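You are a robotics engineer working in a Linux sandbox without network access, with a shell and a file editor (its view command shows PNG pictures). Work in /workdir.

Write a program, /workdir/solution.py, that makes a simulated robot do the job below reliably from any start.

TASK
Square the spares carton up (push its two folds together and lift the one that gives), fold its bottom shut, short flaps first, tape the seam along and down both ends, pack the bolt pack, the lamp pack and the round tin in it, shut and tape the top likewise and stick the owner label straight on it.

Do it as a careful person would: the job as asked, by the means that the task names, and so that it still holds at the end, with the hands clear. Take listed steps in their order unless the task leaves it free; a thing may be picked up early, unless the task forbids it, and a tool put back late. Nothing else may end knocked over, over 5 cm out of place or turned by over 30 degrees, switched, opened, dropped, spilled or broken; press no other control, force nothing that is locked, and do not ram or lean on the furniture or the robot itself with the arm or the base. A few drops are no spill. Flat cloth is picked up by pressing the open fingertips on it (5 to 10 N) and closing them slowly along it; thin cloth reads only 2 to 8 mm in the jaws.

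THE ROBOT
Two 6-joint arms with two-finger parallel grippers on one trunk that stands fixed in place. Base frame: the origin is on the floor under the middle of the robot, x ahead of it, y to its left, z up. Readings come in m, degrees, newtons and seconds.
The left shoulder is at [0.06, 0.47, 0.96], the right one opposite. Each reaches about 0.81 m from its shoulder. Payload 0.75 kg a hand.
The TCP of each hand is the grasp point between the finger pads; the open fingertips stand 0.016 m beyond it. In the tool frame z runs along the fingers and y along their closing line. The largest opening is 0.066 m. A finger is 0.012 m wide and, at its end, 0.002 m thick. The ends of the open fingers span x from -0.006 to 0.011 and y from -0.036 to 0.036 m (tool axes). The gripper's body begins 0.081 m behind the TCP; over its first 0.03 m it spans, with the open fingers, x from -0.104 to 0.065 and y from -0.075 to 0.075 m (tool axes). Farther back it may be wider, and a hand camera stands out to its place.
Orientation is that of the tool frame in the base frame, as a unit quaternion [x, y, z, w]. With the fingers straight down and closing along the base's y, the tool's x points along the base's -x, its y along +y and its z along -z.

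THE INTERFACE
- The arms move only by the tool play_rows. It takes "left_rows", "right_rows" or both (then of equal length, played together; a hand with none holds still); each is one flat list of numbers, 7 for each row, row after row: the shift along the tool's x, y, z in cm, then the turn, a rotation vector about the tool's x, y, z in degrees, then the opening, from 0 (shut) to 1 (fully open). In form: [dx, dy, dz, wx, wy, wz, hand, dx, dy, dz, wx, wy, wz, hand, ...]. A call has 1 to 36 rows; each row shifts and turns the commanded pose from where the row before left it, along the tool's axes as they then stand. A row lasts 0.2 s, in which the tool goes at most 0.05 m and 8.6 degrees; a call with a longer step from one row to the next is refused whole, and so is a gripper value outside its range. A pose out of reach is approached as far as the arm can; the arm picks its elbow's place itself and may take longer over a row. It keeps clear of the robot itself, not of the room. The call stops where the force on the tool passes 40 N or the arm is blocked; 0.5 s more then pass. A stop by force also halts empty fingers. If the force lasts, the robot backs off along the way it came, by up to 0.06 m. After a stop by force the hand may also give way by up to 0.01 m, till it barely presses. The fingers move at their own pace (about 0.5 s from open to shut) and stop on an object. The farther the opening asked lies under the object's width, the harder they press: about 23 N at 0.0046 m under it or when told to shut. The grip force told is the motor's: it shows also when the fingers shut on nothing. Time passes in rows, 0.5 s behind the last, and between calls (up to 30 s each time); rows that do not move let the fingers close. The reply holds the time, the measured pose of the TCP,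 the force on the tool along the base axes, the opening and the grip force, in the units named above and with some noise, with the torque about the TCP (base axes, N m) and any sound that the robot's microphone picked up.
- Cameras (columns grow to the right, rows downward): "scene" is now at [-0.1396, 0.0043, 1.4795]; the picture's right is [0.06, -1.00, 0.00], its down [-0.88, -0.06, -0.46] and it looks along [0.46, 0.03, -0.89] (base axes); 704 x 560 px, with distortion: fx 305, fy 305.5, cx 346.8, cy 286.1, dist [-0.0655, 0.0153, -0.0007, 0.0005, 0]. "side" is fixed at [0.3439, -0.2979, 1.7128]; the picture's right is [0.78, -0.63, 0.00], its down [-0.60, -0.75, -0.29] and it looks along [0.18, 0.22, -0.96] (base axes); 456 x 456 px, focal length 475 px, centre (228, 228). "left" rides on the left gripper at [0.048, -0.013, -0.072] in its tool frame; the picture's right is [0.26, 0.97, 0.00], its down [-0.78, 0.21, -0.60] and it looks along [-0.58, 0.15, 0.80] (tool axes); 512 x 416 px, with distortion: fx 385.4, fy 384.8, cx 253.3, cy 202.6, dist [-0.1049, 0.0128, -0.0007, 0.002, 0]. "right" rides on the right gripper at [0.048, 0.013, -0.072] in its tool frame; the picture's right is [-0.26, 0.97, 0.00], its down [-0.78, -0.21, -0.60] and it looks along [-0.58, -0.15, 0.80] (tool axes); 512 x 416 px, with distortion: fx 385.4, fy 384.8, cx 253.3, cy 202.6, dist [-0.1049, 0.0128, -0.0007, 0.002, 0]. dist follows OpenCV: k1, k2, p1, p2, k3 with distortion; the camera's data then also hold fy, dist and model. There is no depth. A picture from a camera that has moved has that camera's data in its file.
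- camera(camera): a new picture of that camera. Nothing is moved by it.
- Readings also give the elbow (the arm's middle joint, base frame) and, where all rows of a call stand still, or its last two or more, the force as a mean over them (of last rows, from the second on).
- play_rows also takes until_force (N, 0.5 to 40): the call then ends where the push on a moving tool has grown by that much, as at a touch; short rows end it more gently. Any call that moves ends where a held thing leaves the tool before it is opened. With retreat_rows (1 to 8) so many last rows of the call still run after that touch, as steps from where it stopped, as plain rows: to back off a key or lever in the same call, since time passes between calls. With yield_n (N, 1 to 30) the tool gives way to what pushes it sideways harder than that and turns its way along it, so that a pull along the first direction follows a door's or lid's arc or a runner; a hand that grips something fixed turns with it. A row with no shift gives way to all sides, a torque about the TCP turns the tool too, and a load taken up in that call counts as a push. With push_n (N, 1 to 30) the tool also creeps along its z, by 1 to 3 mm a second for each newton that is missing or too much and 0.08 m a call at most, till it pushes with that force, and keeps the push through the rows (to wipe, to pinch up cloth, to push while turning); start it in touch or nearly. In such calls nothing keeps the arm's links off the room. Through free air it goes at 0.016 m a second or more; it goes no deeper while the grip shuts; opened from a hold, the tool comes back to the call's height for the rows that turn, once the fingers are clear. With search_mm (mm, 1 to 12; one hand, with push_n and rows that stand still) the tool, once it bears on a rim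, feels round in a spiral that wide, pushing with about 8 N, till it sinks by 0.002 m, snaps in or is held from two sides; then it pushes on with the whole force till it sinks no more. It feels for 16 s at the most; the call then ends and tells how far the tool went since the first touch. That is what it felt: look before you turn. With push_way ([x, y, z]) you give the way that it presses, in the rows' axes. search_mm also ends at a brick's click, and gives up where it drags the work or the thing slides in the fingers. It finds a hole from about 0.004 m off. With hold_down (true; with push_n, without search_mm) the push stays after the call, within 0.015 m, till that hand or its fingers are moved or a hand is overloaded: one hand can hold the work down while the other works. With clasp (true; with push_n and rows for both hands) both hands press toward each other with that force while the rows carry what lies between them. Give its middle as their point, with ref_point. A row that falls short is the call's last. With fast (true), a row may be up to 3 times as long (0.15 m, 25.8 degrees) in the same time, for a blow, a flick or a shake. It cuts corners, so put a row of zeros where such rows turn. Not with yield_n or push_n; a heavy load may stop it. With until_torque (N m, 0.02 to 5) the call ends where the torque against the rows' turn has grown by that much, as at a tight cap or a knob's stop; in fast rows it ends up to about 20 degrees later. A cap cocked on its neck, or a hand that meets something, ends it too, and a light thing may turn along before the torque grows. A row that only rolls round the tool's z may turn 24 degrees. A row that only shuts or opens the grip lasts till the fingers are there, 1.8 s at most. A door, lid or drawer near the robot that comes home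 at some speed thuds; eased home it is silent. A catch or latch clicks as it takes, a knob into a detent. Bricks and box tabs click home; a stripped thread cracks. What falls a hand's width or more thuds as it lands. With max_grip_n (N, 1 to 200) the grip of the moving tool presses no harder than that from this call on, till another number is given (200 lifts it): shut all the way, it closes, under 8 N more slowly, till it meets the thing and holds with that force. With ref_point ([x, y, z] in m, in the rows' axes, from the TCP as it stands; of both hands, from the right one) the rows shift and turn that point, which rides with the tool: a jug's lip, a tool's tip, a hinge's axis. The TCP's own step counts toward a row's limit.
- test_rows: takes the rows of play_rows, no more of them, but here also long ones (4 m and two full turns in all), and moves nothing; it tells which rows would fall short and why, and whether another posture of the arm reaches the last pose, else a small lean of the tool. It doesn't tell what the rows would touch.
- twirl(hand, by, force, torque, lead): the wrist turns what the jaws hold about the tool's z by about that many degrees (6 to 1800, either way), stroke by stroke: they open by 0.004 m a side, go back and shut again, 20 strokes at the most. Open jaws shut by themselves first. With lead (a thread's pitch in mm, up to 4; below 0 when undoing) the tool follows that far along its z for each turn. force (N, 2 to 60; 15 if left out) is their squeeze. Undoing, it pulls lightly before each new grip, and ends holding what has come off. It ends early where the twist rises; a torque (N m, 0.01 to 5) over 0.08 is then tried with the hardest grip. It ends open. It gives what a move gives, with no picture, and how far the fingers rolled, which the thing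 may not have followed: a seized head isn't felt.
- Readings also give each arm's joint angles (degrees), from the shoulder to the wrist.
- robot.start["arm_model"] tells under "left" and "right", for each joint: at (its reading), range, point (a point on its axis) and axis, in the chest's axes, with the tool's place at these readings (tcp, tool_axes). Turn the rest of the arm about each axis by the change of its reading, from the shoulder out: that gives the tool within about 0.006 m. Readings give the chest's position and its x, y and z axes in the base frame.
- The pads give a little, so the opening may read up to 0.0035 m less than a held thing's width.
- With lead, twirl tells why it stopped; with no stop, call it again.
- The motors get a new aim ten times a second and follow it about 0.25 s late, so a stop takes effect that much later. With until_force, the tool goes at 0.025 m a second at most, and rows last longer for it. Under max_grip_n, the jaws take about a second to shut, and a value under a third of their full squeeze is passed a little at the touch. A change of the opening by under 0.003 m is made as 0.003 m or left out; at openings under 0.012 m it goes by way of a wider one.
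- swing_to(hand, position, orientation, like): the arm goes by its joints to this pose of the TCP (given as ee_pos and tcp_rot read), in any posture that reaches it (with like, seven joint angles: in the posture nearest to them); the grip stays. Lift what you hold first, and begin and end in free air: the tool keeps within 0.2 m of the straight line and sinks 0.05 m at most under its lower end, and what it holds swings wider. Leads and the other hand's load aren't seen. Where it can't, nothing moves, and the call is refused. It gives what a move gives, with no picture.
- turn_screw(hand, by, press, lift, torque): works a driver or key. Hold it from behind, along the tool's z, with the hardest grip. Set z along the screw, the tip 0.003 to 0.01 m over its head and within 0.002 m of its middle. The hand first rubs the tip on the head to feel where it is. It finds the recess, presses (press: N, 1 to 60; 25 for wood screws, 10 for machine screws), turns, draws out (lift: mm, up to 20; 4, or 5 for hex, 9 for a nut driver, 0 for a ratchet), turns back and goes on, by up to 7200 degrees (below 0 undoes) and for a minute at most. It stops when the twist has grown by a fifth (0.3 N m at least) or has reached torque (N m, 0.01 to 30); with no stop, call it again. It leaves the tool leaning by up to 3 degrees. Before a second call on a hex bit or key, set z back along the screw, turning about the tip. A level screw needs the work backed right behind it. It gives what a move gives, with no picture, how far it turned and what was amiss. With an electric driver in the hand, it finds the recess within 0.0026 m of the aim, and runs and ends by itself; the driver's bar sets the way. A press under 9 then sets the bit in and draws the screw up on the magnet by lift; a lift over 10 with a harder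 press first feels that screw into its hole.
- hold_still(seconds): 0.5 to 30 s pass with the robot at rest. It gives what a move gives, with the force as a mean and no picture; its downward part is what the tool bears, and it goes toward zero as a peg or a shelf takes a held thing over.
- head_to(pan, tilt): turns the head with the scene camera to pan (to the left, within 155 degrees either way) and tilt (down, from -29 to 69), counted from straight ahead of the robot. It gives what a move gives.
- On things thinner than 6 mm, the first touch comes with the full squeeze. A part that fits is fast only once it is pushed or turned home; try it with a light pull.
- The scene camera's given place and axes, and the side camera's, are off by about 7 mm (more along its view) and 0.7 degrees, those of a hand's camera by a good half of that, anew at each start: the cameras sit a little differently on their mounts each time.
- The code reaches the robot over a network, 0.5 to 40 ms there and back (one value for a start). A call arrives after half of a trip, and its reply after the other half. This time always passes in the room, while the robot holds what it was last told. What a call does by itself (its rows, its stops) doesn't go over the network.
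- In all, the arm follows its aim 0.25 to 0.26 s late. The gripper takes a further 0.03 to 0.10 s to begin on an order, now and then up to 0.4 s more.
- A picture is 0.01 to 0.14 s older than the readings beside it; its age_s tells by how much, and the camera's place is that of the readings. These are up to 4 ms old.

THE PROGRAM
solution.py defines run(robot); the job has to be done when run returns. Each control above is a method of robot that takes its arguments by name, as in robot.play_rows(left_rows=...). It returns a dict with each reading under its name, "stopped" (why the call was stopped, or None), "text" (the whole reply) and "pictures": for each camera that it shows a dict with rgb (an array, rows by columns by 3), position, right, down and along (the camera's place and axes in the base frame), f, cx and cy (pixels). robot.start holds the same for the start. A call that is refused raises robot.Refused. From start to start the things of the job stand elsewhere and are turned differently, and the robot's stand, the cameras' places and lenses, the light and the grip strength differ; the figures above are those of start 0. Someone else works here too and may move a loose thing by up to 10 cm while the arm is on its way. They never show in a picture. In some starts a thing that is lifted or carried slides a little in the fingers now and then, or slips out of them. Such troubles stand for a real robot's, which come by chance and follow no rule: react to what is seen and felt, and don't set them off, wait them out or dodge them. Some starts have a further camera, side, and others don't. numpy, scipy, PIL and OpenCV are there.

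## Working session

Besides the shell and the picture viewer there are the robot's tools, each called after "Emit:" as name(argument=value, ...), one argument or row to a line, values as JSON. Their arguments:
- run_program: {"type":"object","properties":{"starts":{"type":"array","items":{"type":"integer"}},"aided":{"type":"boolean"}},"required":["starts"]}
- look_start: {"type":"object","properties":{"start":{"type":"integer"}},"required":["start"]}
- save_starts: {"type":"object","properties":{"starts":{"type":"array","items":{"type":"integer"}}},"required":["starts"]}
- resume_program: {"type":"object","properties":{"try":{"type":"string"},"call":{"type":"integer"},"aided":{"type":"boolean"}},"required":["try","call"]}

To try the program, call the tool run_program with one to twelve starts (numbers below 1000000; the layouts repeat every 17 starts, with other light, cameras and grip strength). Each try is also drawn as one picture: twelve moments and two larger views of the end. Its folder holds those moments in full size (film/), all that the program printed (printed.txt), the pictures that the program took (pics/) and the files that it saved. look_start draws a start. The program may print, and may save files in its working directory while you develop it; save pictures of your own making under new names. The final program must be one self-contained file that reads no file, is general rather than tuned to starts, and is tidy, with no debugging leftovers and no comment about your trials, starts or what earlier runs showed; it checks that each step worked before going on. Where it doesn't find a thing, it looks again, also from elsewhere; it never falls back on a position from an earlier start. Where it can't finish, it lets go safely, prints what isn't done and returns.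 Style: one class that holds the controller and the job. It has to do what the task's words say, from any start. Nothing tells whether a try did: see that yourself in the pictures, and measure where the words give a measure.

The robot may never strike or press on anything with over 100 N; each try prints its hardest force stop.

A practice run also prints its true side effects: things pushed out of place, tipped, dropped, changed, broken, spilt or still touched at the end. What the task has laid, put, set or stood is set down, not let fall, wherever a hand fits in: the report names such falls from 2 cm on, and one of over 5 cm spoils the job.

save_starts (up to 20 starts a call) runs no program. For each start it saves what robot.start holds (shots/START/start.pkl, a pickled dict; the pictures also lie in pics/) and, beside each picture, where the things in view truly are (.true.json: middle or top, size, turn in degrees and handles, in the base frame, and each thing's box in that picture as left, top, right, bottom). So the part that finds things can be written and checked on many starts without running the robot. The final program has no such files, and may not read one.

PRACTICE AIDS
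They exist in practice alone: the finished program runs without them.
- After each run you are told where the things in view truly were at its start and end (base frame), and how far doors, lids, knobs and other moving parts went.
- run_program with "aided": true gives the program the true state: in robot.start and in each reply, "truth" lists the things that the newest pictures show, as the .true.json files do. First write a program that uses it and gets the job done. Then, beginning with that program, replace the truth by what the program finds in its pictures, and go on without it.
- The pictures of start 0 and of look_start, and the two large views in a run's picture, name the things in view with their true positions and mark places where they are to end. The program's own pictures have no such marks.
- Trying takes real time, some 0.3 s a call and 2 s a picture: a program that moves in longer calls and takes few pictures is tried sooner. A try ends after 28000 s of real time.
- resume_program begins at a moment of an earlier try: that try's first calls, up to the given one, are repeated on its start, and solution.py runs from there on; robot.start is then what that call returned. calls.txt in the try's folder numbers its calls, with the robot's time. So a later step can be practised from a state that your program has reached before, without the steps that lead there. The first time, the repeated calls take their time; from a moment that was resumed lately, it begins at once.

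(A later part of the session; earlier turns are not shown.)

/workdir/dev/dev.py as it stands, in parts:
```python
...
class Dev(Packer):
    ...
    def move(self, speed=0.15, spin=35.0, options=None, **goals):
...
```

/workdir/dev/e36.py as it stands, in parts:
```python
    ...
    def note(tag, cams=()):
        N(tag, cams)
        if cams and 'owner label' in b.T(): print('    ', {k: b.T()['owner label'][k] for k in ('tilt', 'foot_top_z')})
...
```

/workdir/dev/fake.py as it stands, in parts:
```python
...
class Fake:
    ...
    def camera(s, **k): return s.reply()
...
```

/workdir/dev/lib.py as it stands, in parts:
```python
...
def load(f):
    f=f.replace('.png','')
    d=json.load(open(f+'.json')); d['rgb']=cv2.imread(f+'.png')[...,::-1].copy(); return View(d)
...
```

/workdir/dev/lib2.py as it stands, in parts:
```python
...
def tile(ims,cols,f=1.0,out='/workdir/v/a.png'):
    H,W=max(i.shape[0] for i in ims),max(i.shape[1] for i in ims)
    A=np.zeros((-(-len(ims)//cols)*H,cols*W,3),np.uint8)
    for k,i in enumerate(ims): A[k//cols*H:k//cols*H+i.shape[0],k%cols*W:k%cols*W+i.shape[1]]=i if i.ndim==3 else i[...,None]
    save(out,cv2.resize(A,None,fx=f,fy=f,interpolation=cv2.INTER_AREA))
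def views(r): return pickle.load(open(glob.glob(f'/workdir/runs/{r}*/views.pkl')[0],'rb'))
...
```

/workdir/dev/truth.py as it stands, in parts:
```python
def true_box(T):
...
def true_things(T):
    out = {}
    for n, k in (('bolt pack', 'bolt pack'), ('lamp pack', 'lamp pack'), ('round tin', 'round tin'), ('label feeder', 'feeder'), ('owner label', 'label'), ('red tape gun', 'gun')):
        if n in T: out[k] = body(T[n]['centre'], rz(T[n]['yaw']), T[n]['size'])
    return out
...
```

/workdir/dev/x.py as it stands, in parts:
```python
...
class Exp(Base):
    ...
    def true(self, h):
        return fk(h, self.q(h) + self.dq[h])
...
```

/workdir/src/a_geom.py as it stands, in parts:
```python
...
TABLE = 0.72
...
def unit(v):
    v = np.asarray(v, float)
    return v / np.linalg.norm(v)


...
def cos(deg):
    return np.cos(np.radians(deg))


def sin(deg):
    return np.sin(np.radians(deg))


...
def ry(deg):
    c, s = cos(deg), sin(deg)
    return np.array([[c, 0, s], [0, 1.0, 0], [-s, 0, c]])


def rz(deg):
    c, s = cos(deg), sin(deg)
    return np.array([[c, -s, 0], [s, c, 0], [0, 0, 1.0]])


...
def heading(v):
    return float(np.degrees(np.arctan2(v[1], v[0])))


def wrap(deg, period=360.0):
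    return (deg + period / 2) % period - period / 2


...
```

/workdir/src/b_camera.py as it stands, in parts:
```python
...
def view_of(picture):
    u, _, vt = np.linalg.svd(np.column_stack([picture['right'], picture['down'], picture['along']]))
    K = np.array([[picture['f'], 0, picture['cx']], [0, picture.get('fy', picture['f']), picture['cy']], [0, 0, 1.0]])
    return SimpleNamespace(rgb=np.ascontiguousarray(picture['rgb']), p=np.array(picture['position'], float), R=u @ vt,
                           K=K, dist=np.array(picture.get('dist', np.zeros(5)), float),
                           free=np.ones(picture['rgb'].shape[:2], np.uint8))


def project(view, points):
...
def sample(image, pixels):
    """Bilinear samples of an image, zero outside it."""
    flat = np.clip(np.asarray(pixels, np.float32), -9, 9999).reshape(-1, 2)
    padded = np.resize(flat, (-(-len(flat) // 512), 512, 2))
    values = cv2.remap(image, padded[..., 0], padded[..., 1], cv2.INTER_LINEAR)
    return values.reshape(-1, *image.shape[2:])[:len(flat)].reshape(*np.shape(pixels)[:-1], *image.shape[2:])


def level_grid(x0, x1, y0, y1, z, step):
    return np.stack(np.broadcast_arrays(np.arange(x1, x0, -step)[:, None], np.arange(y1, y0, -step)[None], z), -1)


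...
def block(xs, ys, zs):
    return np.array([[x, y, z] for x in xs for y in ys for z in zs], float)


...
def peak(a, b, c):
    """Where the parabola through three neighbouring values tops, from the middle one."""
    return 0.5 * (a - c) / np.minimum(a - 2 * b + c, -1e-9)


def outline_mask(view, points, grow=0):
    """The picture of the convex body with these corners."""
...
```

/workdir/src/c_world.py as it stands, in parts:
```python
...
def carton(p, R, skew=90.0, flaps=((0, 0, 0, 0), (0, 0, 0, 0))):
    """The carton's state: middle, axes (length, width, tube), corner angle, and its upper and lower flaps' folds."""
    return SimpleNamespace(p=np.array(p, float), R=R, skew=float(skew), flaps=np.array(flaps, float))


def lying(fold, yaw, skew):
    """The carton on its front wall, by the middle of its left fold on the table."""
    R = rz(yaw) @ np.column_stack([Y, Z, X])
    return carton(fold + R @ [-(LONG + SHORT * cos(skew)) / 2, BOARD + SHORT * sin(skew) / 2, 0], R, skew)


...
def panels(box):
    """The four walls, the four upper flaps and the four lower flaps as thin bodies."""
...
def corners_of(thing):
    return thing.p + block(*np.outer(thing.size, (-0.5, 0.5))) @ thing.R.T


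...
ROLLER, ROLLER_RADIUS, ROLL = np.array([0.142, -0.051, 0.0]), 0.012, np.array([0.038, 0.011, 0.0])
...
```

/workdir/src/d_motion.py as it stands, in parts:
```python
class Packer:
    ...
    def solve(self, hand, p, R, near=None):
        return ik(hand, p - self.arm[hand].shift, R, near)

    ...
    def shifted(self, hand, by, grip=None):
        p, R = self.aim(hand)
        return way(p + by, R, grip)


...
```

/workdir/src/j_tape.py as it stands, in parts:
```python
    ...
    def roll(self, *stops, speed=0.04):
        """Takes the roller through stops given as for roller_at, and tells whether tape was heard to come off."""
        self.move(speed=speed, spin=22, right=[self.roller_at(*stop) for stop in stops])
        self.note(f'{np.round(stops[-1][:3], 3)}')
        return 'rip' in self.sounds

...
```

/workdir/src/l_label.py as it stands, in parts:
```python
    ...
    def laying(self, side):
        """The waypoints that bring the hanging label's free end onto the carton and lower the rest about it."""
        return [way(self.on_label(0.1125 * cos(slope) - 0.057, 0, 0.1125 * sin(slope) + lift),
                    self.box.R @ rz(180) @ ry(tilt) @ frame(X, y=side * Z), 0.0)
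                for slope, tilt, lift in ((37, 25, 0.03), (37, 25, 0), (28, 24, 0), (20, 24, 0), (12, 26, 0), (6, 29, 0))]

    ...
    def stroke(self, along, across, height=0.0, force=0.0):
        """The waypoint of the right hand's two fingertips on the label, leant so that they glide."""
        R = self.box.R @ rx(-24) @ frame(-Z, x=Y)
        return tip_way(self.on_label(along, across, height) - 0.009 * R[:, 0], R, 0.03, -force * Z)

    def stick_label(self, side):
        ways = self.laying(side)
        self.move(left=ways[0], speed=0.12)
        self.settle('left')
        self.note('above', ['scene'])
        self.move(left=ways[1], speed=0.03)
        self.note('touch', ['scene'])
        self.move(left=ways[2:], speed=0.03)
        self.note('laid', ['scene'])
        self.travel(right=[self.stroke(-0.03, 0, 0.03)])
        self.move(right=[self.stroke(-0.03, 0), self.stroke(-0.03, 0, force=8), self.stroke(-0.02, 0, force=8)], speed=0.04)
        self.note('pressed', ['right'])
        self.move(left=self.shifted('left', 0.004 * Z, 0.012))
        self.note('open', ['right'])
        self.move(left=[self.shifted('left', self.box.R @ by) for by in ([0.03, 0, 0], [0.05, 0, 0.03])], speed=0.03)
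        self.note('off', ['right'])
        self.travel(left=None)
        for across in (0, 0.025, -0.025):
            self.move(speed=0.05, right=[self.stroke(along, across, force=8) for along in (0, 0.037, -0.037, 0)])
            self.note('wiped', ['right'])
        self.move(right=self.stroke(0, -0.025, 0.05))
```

View /workdir/v/a.png

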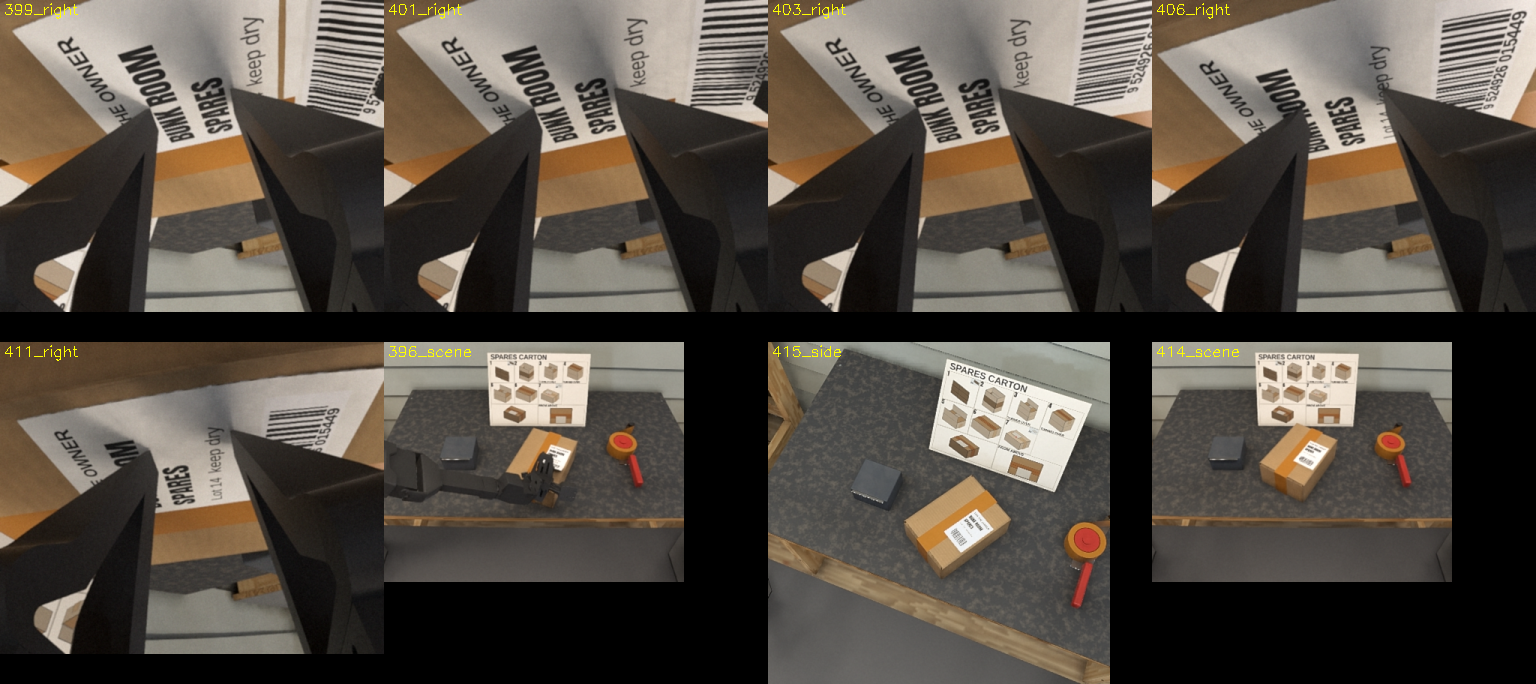

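```bash
cd /workdir
python3 - <<'EOF'
s=open('src/l_label.py').read()
s=s.replace("(20, 24, 0), (12, 26, 0), (6, 29, 0))]","(19, 24, 0), (10, 24, 0))]")
s=s.replace("self.shifted('left', 0.004 * Z, 0.012)","self.shifted('left', 0, 0.012)")
s=s.replace('''        for across in (0, 0.025, -0.025):
            self.move(speed=0.05, right=[self.stroke(along, across, force=8) for along in (0, 0.037, -0.037, 0)])
            self.note('wiped', ['right'])
        self.move(right=self.stroke(0, -0.025, 0.05))
''','''        self.move(speed=0.06, right=[self.stroke(-0.03, 0, 0.008)] + [
            self.stroke(along, across, height, force)
            for across, along in itertools.product((0, 0.022, -0.022), (-0.03, -0.015, 0.015, 0.032))
            for height, force in ((0.008, 0), (0, 6), (0, 12), (0, 12), (0, 12), (0.008, 0), (0.008, 0))])
        self.move(right=self.shifted('right', 0.05 * Z))
''')
s=s.replace("self.stroke(-0.03, 0, force=8), self.stroke(-0.02, 0, force=8)]","self.stroke(-0.03, 0, force=10)]").replace("stroke","dab").replace(", leant so that they glide","")
open('src/l_label.py','w').write(s)
EOF
cat >> dev/lib2.py <<'EOF'
def shot(s):
    P = pickle.load(open(f'/workdir/shots/{s}/start.pkl','rb'))['pictures']; T={}
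    for f in glob.glob(f'/workdir/shots/{s}/pics/*.true.json'):
        for t in json.load(open(f))['things']: T[t['name'].replace('spares carton','').strip()]=t
    return {k:view_of(p) for k,p in P.items()}, T
EOF
cat > /tmp/a.py <<'EOF'
exec(open('/workdir/dev/lib2.py').read())
def f(c,t=None):
    c=np.log(np.asarray(c,float)+6); 
    if t is not None: c=c-np.log(t+6)
    return f'{c[0]-c[1]:5.2f},{c[1]-c[2]:5.2f},{np.exp(c.max()):4.1f}'
ims=[]
for s in range(17):
    V,T=shot(s); v=V['scene']; box=true_box(T); th=true_things(T)
    g=level_grid(.35,.62,-.55,.55,TABLE,.005); px=sample(v.rgb,project(v,g)).reshape(-1,3).astype(float)
    px=px[(np.ptp(px,axis=1)<.3*px.max(1))&(px.max(1)>25)]; t=np.median(px,0)
    def at(b,q=50,key=None):
        P=b.p+(np.random.rand(300,3)-.5)*b.size*[.7,.7,0]@b.R.T+Z*b.size[2]/2
        c=sample(v.rgb,project(v,P)).astype(float); k=c.sum(1) if key is None else np.log(c+6)@key
        return c[np.argsort(k)[int(q*2.99)-8:int(q*2.99)+8]].mean(0)
    print(s,'T',f(t),'C',f(at(panels(box)[0]),t),'red',f(at(th['bolt pack'],85,[1,-1,0]),t),'blue',f(at(th['lamp pack'],85,[-1,0,1]),t),'lab',f(at(th['label'],85),t))
    ims.append(v.rgb[110:330,140:560])
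tile(ims[:12],4,.95)
for r in ('011_start1','011_start4'):
  for v in views(r)[:13]:
    g=level_grid(.35,.62,-.55,.55,TABLE,.005); px=sample(v.rgb*v.free[...,None],project(v,g)).reshape(-1,3).astype(float)
    px=px[(np.ptp(px,axis=1)<.3*px.max(1))&(px.max(1)>25)]; print(v.camera[0],f(np.median(px,0)),end=' | ')
  print()
EOF
rm -f v/a.png; timeout 100 python3 /tmp/a.py
```

```text
0 T  0.04, 0.05,84.0 C  0.19, 0.33, 2.2 red  0.25, 0.06, 2.8 blue -0.21,-0.28, 1.8 lab -0.02,-0.01, 3.2
1 T  0.05, 0.05,80.0 C  0.19, 0.32, 2.2 red  0.29, 0.07, 2.3 blue -0.16,-0.22, 2.2 lab -0.04,-0.01, 3.4
2 T  0.02, 0.06,84.0 C  0.19, 0.33, 2.2 red  0.51, 0.11, 2.7 blue -0.08,-0.10, 2.4 lab -0.02,-0.06, 3.4
3 T  0.02, 0.02,86.0 C  0.19, 0.33, 2.2 red  0.68, 0.15, 2.1 blue -0.14,-0.19, 2.2 lab -0.02,-0.02, 3.2
4 T -0.01, 0.03,76.0 C  0.21, 0.32, 2.3 red  0.82, 0.16, 2.2 blue -0.26,-0.35, 1.9 lab  0.01,-0.02, 3.5
5 T -0.01, 0.03,70.0 C  0.21, 0.34, 2.3 red  0.62, 0.15, 2.3 blue -0.23,-0.30, 1.7 lab  0.01, 0.00, 3.5
6 T  0.03, 0.01,75.0 C  0.18, 0.33, 2.4 red  0.32, 0.06, 3.0 blue -0.08,-0.09, 2.4 lab -0.02,-0.01, 3.5
7 T  0.01, 0.03,77.0 C  0.21, 0.33, 2.3 red  0.59, 0.15, 2.3 blue -0.19,-0.26, 1.7 lab  0.01,-0.01, 3.2
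8 T  0.04, 0.04,83.0 C  0.19, 0.33, 2.2 red  0.59, 0.14, 2.5 blue -0.13,-0.17, 2.3 lab -0.01,-0.01, 3.2
9 T  0.00, 0.04,77.0 C  0.21, 0.33, 2.3 red  0.20, 0.05, 3.1 blue -0.07,-0.10, 2.6 lab  0.00,-0.00, 3.4
10 T  0.03, 0.04,76.0 C  0.20, 0.33, 2.2 red  0.81, 0.18, 2.0 blue -0.06,-0.07, 2.6 lab -0.01,-0.01, 3.5
11 T  0.03, 0.03,70.0 C  0.19, 0.34, 2.3 red  0.33, 0.07, 2.8 blue -0.19,-0.24, 2.1 lab -0.01, 0.01, 3.4
12 T  0.01, 0.03,77.0 C  0.21, 0.33, 2.1 red  0.29, 0.09, 2.9 blue -0.11,-0.14, 2.5 lab -0.01,-0.02, 3.5
13 T -0.01,-0.01,75.0 C  0.21, 0.33, 2.2 red  0.67, 0.14, 2.3 blue -0.07,-0.10, 2.3 lab  0.01, 0.00, 3.4
14 T  0.01, 0.01,77.0 C  0.19, 0.32, 2.3 red  0.55, 0.14, 2.4 blue -0.12,-0.15, 2.3 lab -0.01,-0.01, 3.4
15 T  0.01, 0.04,76.0 C  0.20, 0.33, 2.2 red  0.20, 0.05, 2.9 blue -0.24,-0.32, 1.9 lab -0.01,-0.01, 3.3
16 T  0.01, 0.01,88.0 C  0.19, 0.33, 2.2 red  0.69, 0.15, 2.3 blue -0.26,-0.32, 1.8 lab -0.01,-0.01, 3.0
s  0.05, 0.05,81.0 | l  0.00, 0.03,81.0 | r  0.05, 0.04,86.0 | l -0.01, 0.05,89.0 | r  0.04, 0.05,81.0 | l -0.01, 0.01,85.0 | r  0.05, 0.04,80.0 | l  0.02, 0.03,65.0 | r  0.04, 0.06,75.0 | l  0.00, 0.01,79.0 | r  0.05, 0.05,99.0 | l -0.01, 0.02,90.0 | r  0.04, 0.05,83.0 | 
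s  0.00, 0.03,77.0 | l  0.05, 0.05,90.0 | r  0.05, 0.06,74.5 | l  0.06, 0.05,89.0 | r  0.04, 0.07,76.0 | l  0.04, 0.05,93.0 | r  0.03, 0.06,70.0 | l  0.06, 0.06,96.0 | r  0.04, 0.07,73.0 | l  0.06, 0.05,91.0 | r  0.05, 0.08,86.0 | l  0.06, 0.05,110.0 | r  0.03, 0.05,78.0 | 
```

View /workdir/v/a.png

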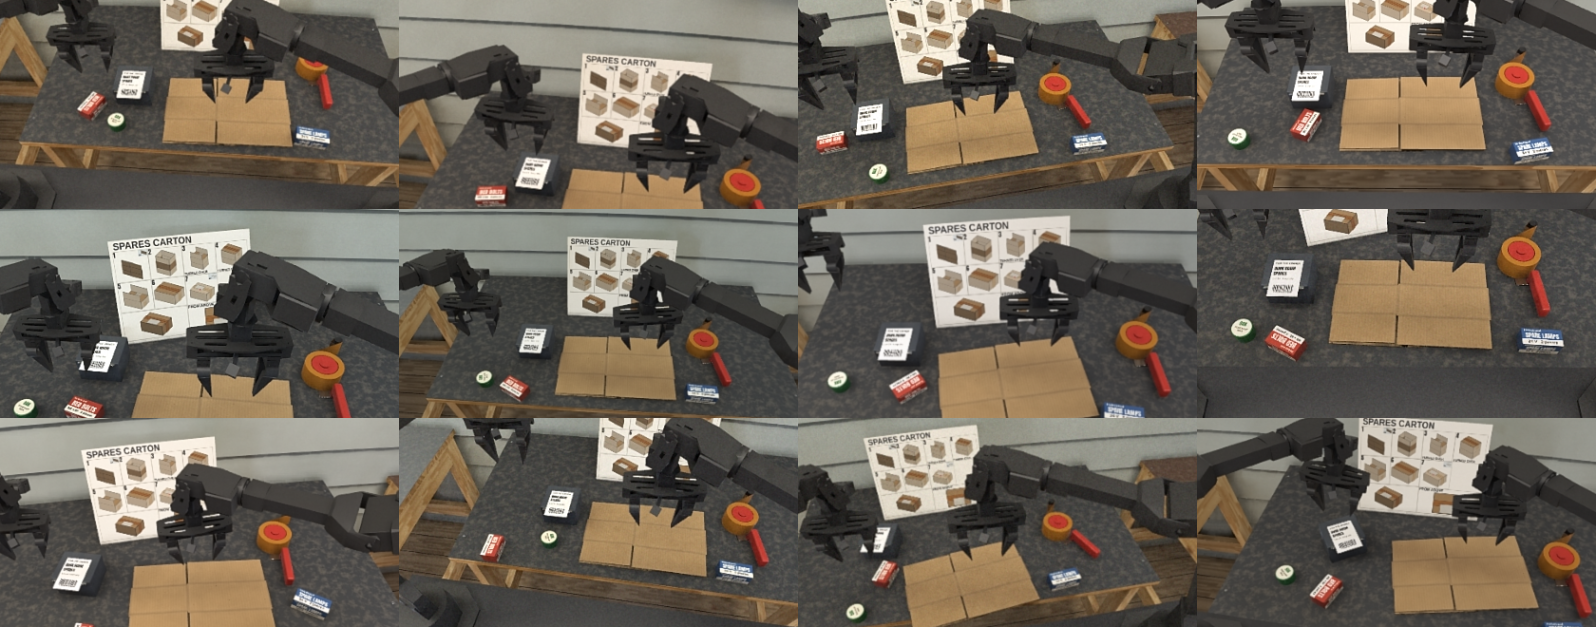

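```bash
cd /workdir && cat > src/c_xfind.py <<'EOF'


# ------------------------------------------------ finding things in pictures

def drum(radius, low, high):
    return np.array([[radius * cos(a), radius * sin(a), z] for a in range(0, 360, 20) for z in (low, high)])


def slab(x, y, z):
    return block(*np.outer((x, y, z), (-0.5, 0.5)))


# How each thing looks: the height of its middle, its colours with their weights, and its shape as convex parts.
LOOKS = {
    'leaflet': (0.133, {'white': 1.0}, [slab(0.002, 0.42, 0.282) @ ry(20).T - 0.048 * X]),
    'gun': (0.029, {'orange': 1.0, 'red': 1.0},
            [ROLL + drum(0.052, -0.024, 0.024), block((-0.153, -0.022), (-0.027, -0.007), (-0.015, 0.015))]),
    'label': (0.075, {'white': 1.0}, [slab(0.114, 0.076, 0.0004)]),
    'bolt pack': (0.0175, {'red': 1.0, 'white': 0.7}, [slab(0.085, 0.05, 0.035)]),
    'lamp pack': (0.02, {'blue': 1.0, 'white': 0.7}, [slab(0.1, 0.046, 0.04)]),
    'round tin': (0.0155, {'green': 1.0, 'white': 0.8}, [drum(0.0277, -0.0155, 0.0155)]),
}


def ramp(value, low, high):
    return np.clip((value - low) / (high - low), 0, 1)


def coloured(view, weights):
    """For each pixel, from 0 to 1, how well it has one of the colours."""
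    rgb = cv2.GaussianBlur(view.rgb.astype(np.float32), (0, 0), 0.7) + 6
    a, b = np.log(rgb[..., 0] / rgb[..., 1]), np.log(rgb[..., 1] / rgb[..., 2])
    grey = np.abs(a - 0.02) + np.abs(b - 0.03) < 0.15
    if grey.any():
        a, b = a - np.median(a[grey]), b - np.median(b[grey])
    maps = {'brown': ramp(b, 0.12, 0.24) * ramp(a, 0.04, 0.12) * ramp(1.6 * b - a, 0, 0.1),
            'orange': ramp(b, 0.5, 0.7) * ramp(a, 0.25, 0.35),
            'red': ramp(a - 1.3 * b, 0.06, 0.25) * ramp(a, 0.08, 0.25),
            'blue': ramp(-a - b, 0.2, 0.45) * ramp(-b, 0.05, 0.15),
            'green': ramp(-a, 0.06, 0.2) * ramp(b, -0.02, 0.08),
            'white': ramp(rgb.min(2), 105, 150) * ramp(np.abs(a) + np.abs(b), 0.45, 0.25)}
    return np.minimum(sum(weight * maps[name] for name, weight in weights.items()), 1).astype(np.float32)


def silhouette(view, parts, grow=0):
    return np.max([np.zeros_like(view.free)] + [outline_mask(view, part, grow) for part in parts], axis=0)


def search(view, likely, free, model, guesses):
    """Slides each guess (x, y, ...) of a model over the table, and returns the one that covers the colour best."""
    image, best = np.pad((likely - 0.5) * free, 150), (-np.inf, guesses[0])
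    for x in guesses:
        parts = model(x)
        mask, middle = silhouette(view, parts), np.vstack(parts).mean(0)
        rim = cv2.dilate(mask, np.ones((7, 7)))
        left, top, width, height = cv2.boundingRect(rim)
        if mask.any():
            template = (1.5 * mask - 0.5 * rim)[top:top + height, left:left + width].astype(np.float32)
            spots = level_grid(0.18, 0.95, -0.62, 0.62, middle[2], 0.003).reshape(-1, 3)
            score = sample(cv2.matchTemplate(image, template, cv2.TM_CCORR),
                           project(view, spots) - project(view, middle) + [left + 150, top + 150])
            if score.max() > best[0]:
                best = (score.max(), np.array([*(x[:2] + (spots[score.argmax()] - middle)[:2]), *x[2:]]))
    return best[1]


def outline(view, free, parts):
    """Points along the visible outline of convex parts, as weights of their corners, with outward normals."""
    corners, weights, normals, first = np.vstack(parts), [], [], 0
    for part in parts:
        local = (part - view.p) @ view.R
        if local[:, 2].min() > 0.01:
            flat = (local[:, :2] / local[:, 2:]).astype(np.float32)
            hull = cv2.convexHull(flat, returnPoints=False).ravel()
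            for i, j in zip(hull, np.roll(hull, -1)):
                count = int(np.linalg.norm(part[j] - part[i]) / 0.004)
                for t in (np.arange(count) + 0.5) / max(count, 1):
                    weights.append(np.bincount([first + i, first + j], [1 - t, t], len(corners)))
                    normals.append(unit((flat[j] - flat[i])[::-1] * [1, -1]))
        first += len(part)
    weights, normals = np.reshape(weights, (-1, len(corners))), np.reshape(normals, (-1, 2))
    if len(weights):
        pixels = project(view, weights @ corners)
        keep = (sample(free * (1 - silhouette(view, parts)) * 255, pixels + 2.5 * normals) > 200)
        keep &= sample(free * 255, pixels - 2 * normals) > 200
        weights, normals = weights[keep], normals[keep]
    return weights, normals


def edge_offsets(view, likely, pixels, normals, reach):
    """How far along each normal, in pixels, the colour ends at an edge; NaN where it does not."""
    steps = np.arange(-int(2 * reach) - 8, int(2 * reach) + 9) / 2
    line = pixels[:, None] + steps[:, None] * normals[:, None]
    beside = (normals[:, ::-1] * [1, -1])[:, None]
    rgb = sum(sample(view.rgb, line + k * beside).astype(float) for k in (-1, 0, 1)) / 3
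    slope = np.linalg.norm(np.roll(rgb, -1, 1) - np.roll(rgb, 1, 1), axis=2)
    colour = sample(likely, line)
    inside, outside = (np.mean([np.roll(colour, side * k, 1) for k in span], 0)
                       for side, span in ((1, range(1, 7)), (-1, range(3, 9))))
    score = (np.sqrt(slope) * (inside - outside) * (1 - 0.3 * (steps / reach) ** 2))[:, 8:-8]
    rows, k = np.arange(len(pixels)), score.argmax(1) + 8
    for _ in range(3):
        k = k + np.argmax([slope[rows, k + d] for d in (-1, 0, 1)], 0) - 1
    offsets = steps[k] + np.clip(peak(*(slope[rows, k + d] for d in (-1, 0, 1))), -1, 1) / 2
    return np.where(score.max(1) > 0.8, offsets, np.nan)


def fit_outline(sights, model, guess, spread):
    """Fits a model to its outline in (view, colour, unhidden) sights. Returns it and the share of outline met."""
    x, spread = np.array(guess, float), np.array(spread, float)
    for reach in (0.016, 0.01, 0.006, 0.004):
        parts = model(x)
        corners = np.vstack(parts)
        nudged = [np.vstack(model(x + 0.02 * step)) for step in np.diag(spread)]
        slopes, misses = [np.zeros((0, len(x)))], [np.zeros(0)]
        for view, likely, free in sights:
            weights, normals = outline(view, free, parts)
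            if len(weights):
                pixels = project(view, weights @ corners)
                metres = np.maximum((weights @ corners - view.p) @ view.R[:, 2], 0.05) / view.K[0, 0]
                offsets = edge_offsets(view, likely, pixels, normals, max(2.0, reach / np.median(metres)))
                misses.append(offsets * metres)
                slopes.append(np.column_stack([((project(view, weights @ c) - pixels) * normals).sum(1) * metres / 0.02
                                               for c in nudged]))
        misses = np.concatenate(misses)
        met, step = ~np.isnan(misses), np.zeros(len(x))
        J, miss = np.vstack(slopes)[met], misses[met]
        if len(miss) < 12:
            return x, 0.0
        for scale in reach * np.array([1, 0.5, 0.3, 0.25, 0.25]):
            trust = 1 / (1 + ((miss - J @ step) / scale) ** 2) / 0.003 ** 2
            step = np.linalg.solve(J.T * trust @ J + np.eye(len(x)), J.T * trust @ miss + (guess - x) / spread)
        x = x + step * spread
    return x, (np.abs(miss - J @ step) < 0.003).sum() / len(misses)


def placing(name):
    """The model of a thing that stands on the table: its parts for a given x, y and heading."""
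    height, _, parts = LOOKS[name]
    return lambda x: [[x[0], x[1], TABLE + height] + part @ rz(x[2]).T for part in parts]


def rested(box, x):
    """The carton on the table at a given x and y, turned further by a given angle, with a given corner angle."""
    box = carton([x[0], x[1], 0], rz(x[2]) @ box.R, x[3], box.flaps)
    box.p[2] = TABLE - min(corners_of(part)[:, 2].min() for part in panels(box))
    return box

EOF
cat > /tmp/a.py <<'EOF'
exec(open('/workdir/dev/lib2.py').read())
ims=[]
for r,s in (('011_start1',1),('011_start4',4)):
    V=views(r); T=shot(s)[1]
    for v in V: T.update(getattr(v,'truth',{}))
    th=true_things(T); tb=true_box(T); v=V[0]; found=[]; im=None
    print(T.get('leaflet'))
    for name in ['carton']+list(LOOKS):
        t0=time.time()
        if name=='carton':
            b0=lying(np.array([.45,0,TABLE]),0,2); model=lambda x:[corners_of(p) for p in panels(rested(b0,x))]; col={'brown':1}; G=[(y,2) for y in range(-30,31,6)]; sp=(.02,.02,5,1)
        else: model=placing(name); col=LOOKS[name][1]; G=[(y,) for y in (range(-40,41,10) if name in('gun','leaflet') else [0] if name=='round tin' else range(-90,90,12))]; sp=(.02,.02,8)
        S=[(w,coloured(w,col),w.free*(1-silhouette(w,found,2))) for w in V]
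        x=np.array([.45,0])
        for _ in range(2): x=search(*S[0],model,[np.array([*x[:2],*g]) for g in G])
        x1,q1=fit_outline(S[:1],model,x,sp); t1=time.time()-t0
        x2,q2=fit_outline(S[1:],model,x1,sp)
        tr=np.array([*tb.p[:2],heading(tb.R[:,2]),tb.skew]) if name=='carton' else np.array([*th[name].p[:2],heading(th[name].R[:,0])+90*(name=='label')]) if name in th else 0*x
        e=lambda x:[round(float(a),1) for a in [*(1000*(x-tr)[:2]),*wrap((x-tr)[2:],180)]]
        print(name,e(x),e(x1),round(q1,2),e(x2),round(q2,2),round(t1,1))
        found+=model(x1)
    m=silhouette(v,found); im=v.rgb.copy(); im[(cv2.dilate(m,np.ones((3,3)))-m)>0]=(0,255,255); ims.append(im[110:370,130:570])
tile(ims,2,1.7)
EOF
rm -f v/a.png; timeout 300 python3 /tmp/a.py
```

```text
None
carton [1.0, -5.0, 0.0, 0.0] [1.8, -4.7, -0.7, -0.1] 0.95 [-1.2, -4.7, -0.7, 0.9] 0.96 0.8
leaflet [997.3, -81.3, -10.0] [1040.4, -87.7, -0.4] 0.45 [1040.3, -87.8, -0.3] 0.27 0.6
gun [-2.9, -7.5, 0.0] [-2.3, -6.6, -0.8] 0.79 [-4.0, -6.2, -0.2] 0.73 0.6
label [6.0, -5.0, -6.0] [4.3, -4.3, -0.7] 1.0 [3.5, -3.7, -0.8] 0.95 0.7
bolt pack [13.0, -1.0, 2.0] [5.3, -3.2, -0.7] 0.7 [4.9, -3.0, -0.7] 0.88 0.7
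lamp pack [5.0, -20.0, 3.0] [-5.2, -3.9, 1.5] 0.58 [-4.2, -4.3, -0.3] 0.61 0.7
round tin [5.0, -3.0, -13.0] [5.6, -2.4, -14.2] 0.84 [2.4, -1.2, -15.1] 0.76 0.5
None
carton [0.8, -0.7, 0.1, 0.0] [1.7, -0.5, -0.0, -0.3] 0.87 [-0.9, 0.6, -0.2, 0.7] 0.95 0.8
leaflet [997.3, 49.3, 10.0] [1001.4, 54.1, 11.5] 0.2 [999.8, 54.9, 12.6] 0.14 0.6
gun [0.8, 0.1, 3.0] [0.2, -0.2, 0.2] 0.82 [-0.9, 0.3, 0.4] 0.78 0.7
label [112.0, -238.0, -72.0] [118.4, -239.4, -72.5] 0.43 [123.6, -237.8, -73.1] 0.15 0.8
bolt pack [3.0, -1.0, -3.0] [0.9, 0.3, -2.1] 0.68 [-0.1, 1.7, -0.2] 0.86 0.8
lamp pack [5.0, -3.0, 6.0] [-1.1, 0.2, 2.0] 0.68 [-0.7, 0.5, 0.1] 0.68 0.8
round tin [1.0, -0.0, -66.0] [1.8, 0.4, -65.6] 0.9 [0.9, 1.1, -67.8] 0.88 0.5
```

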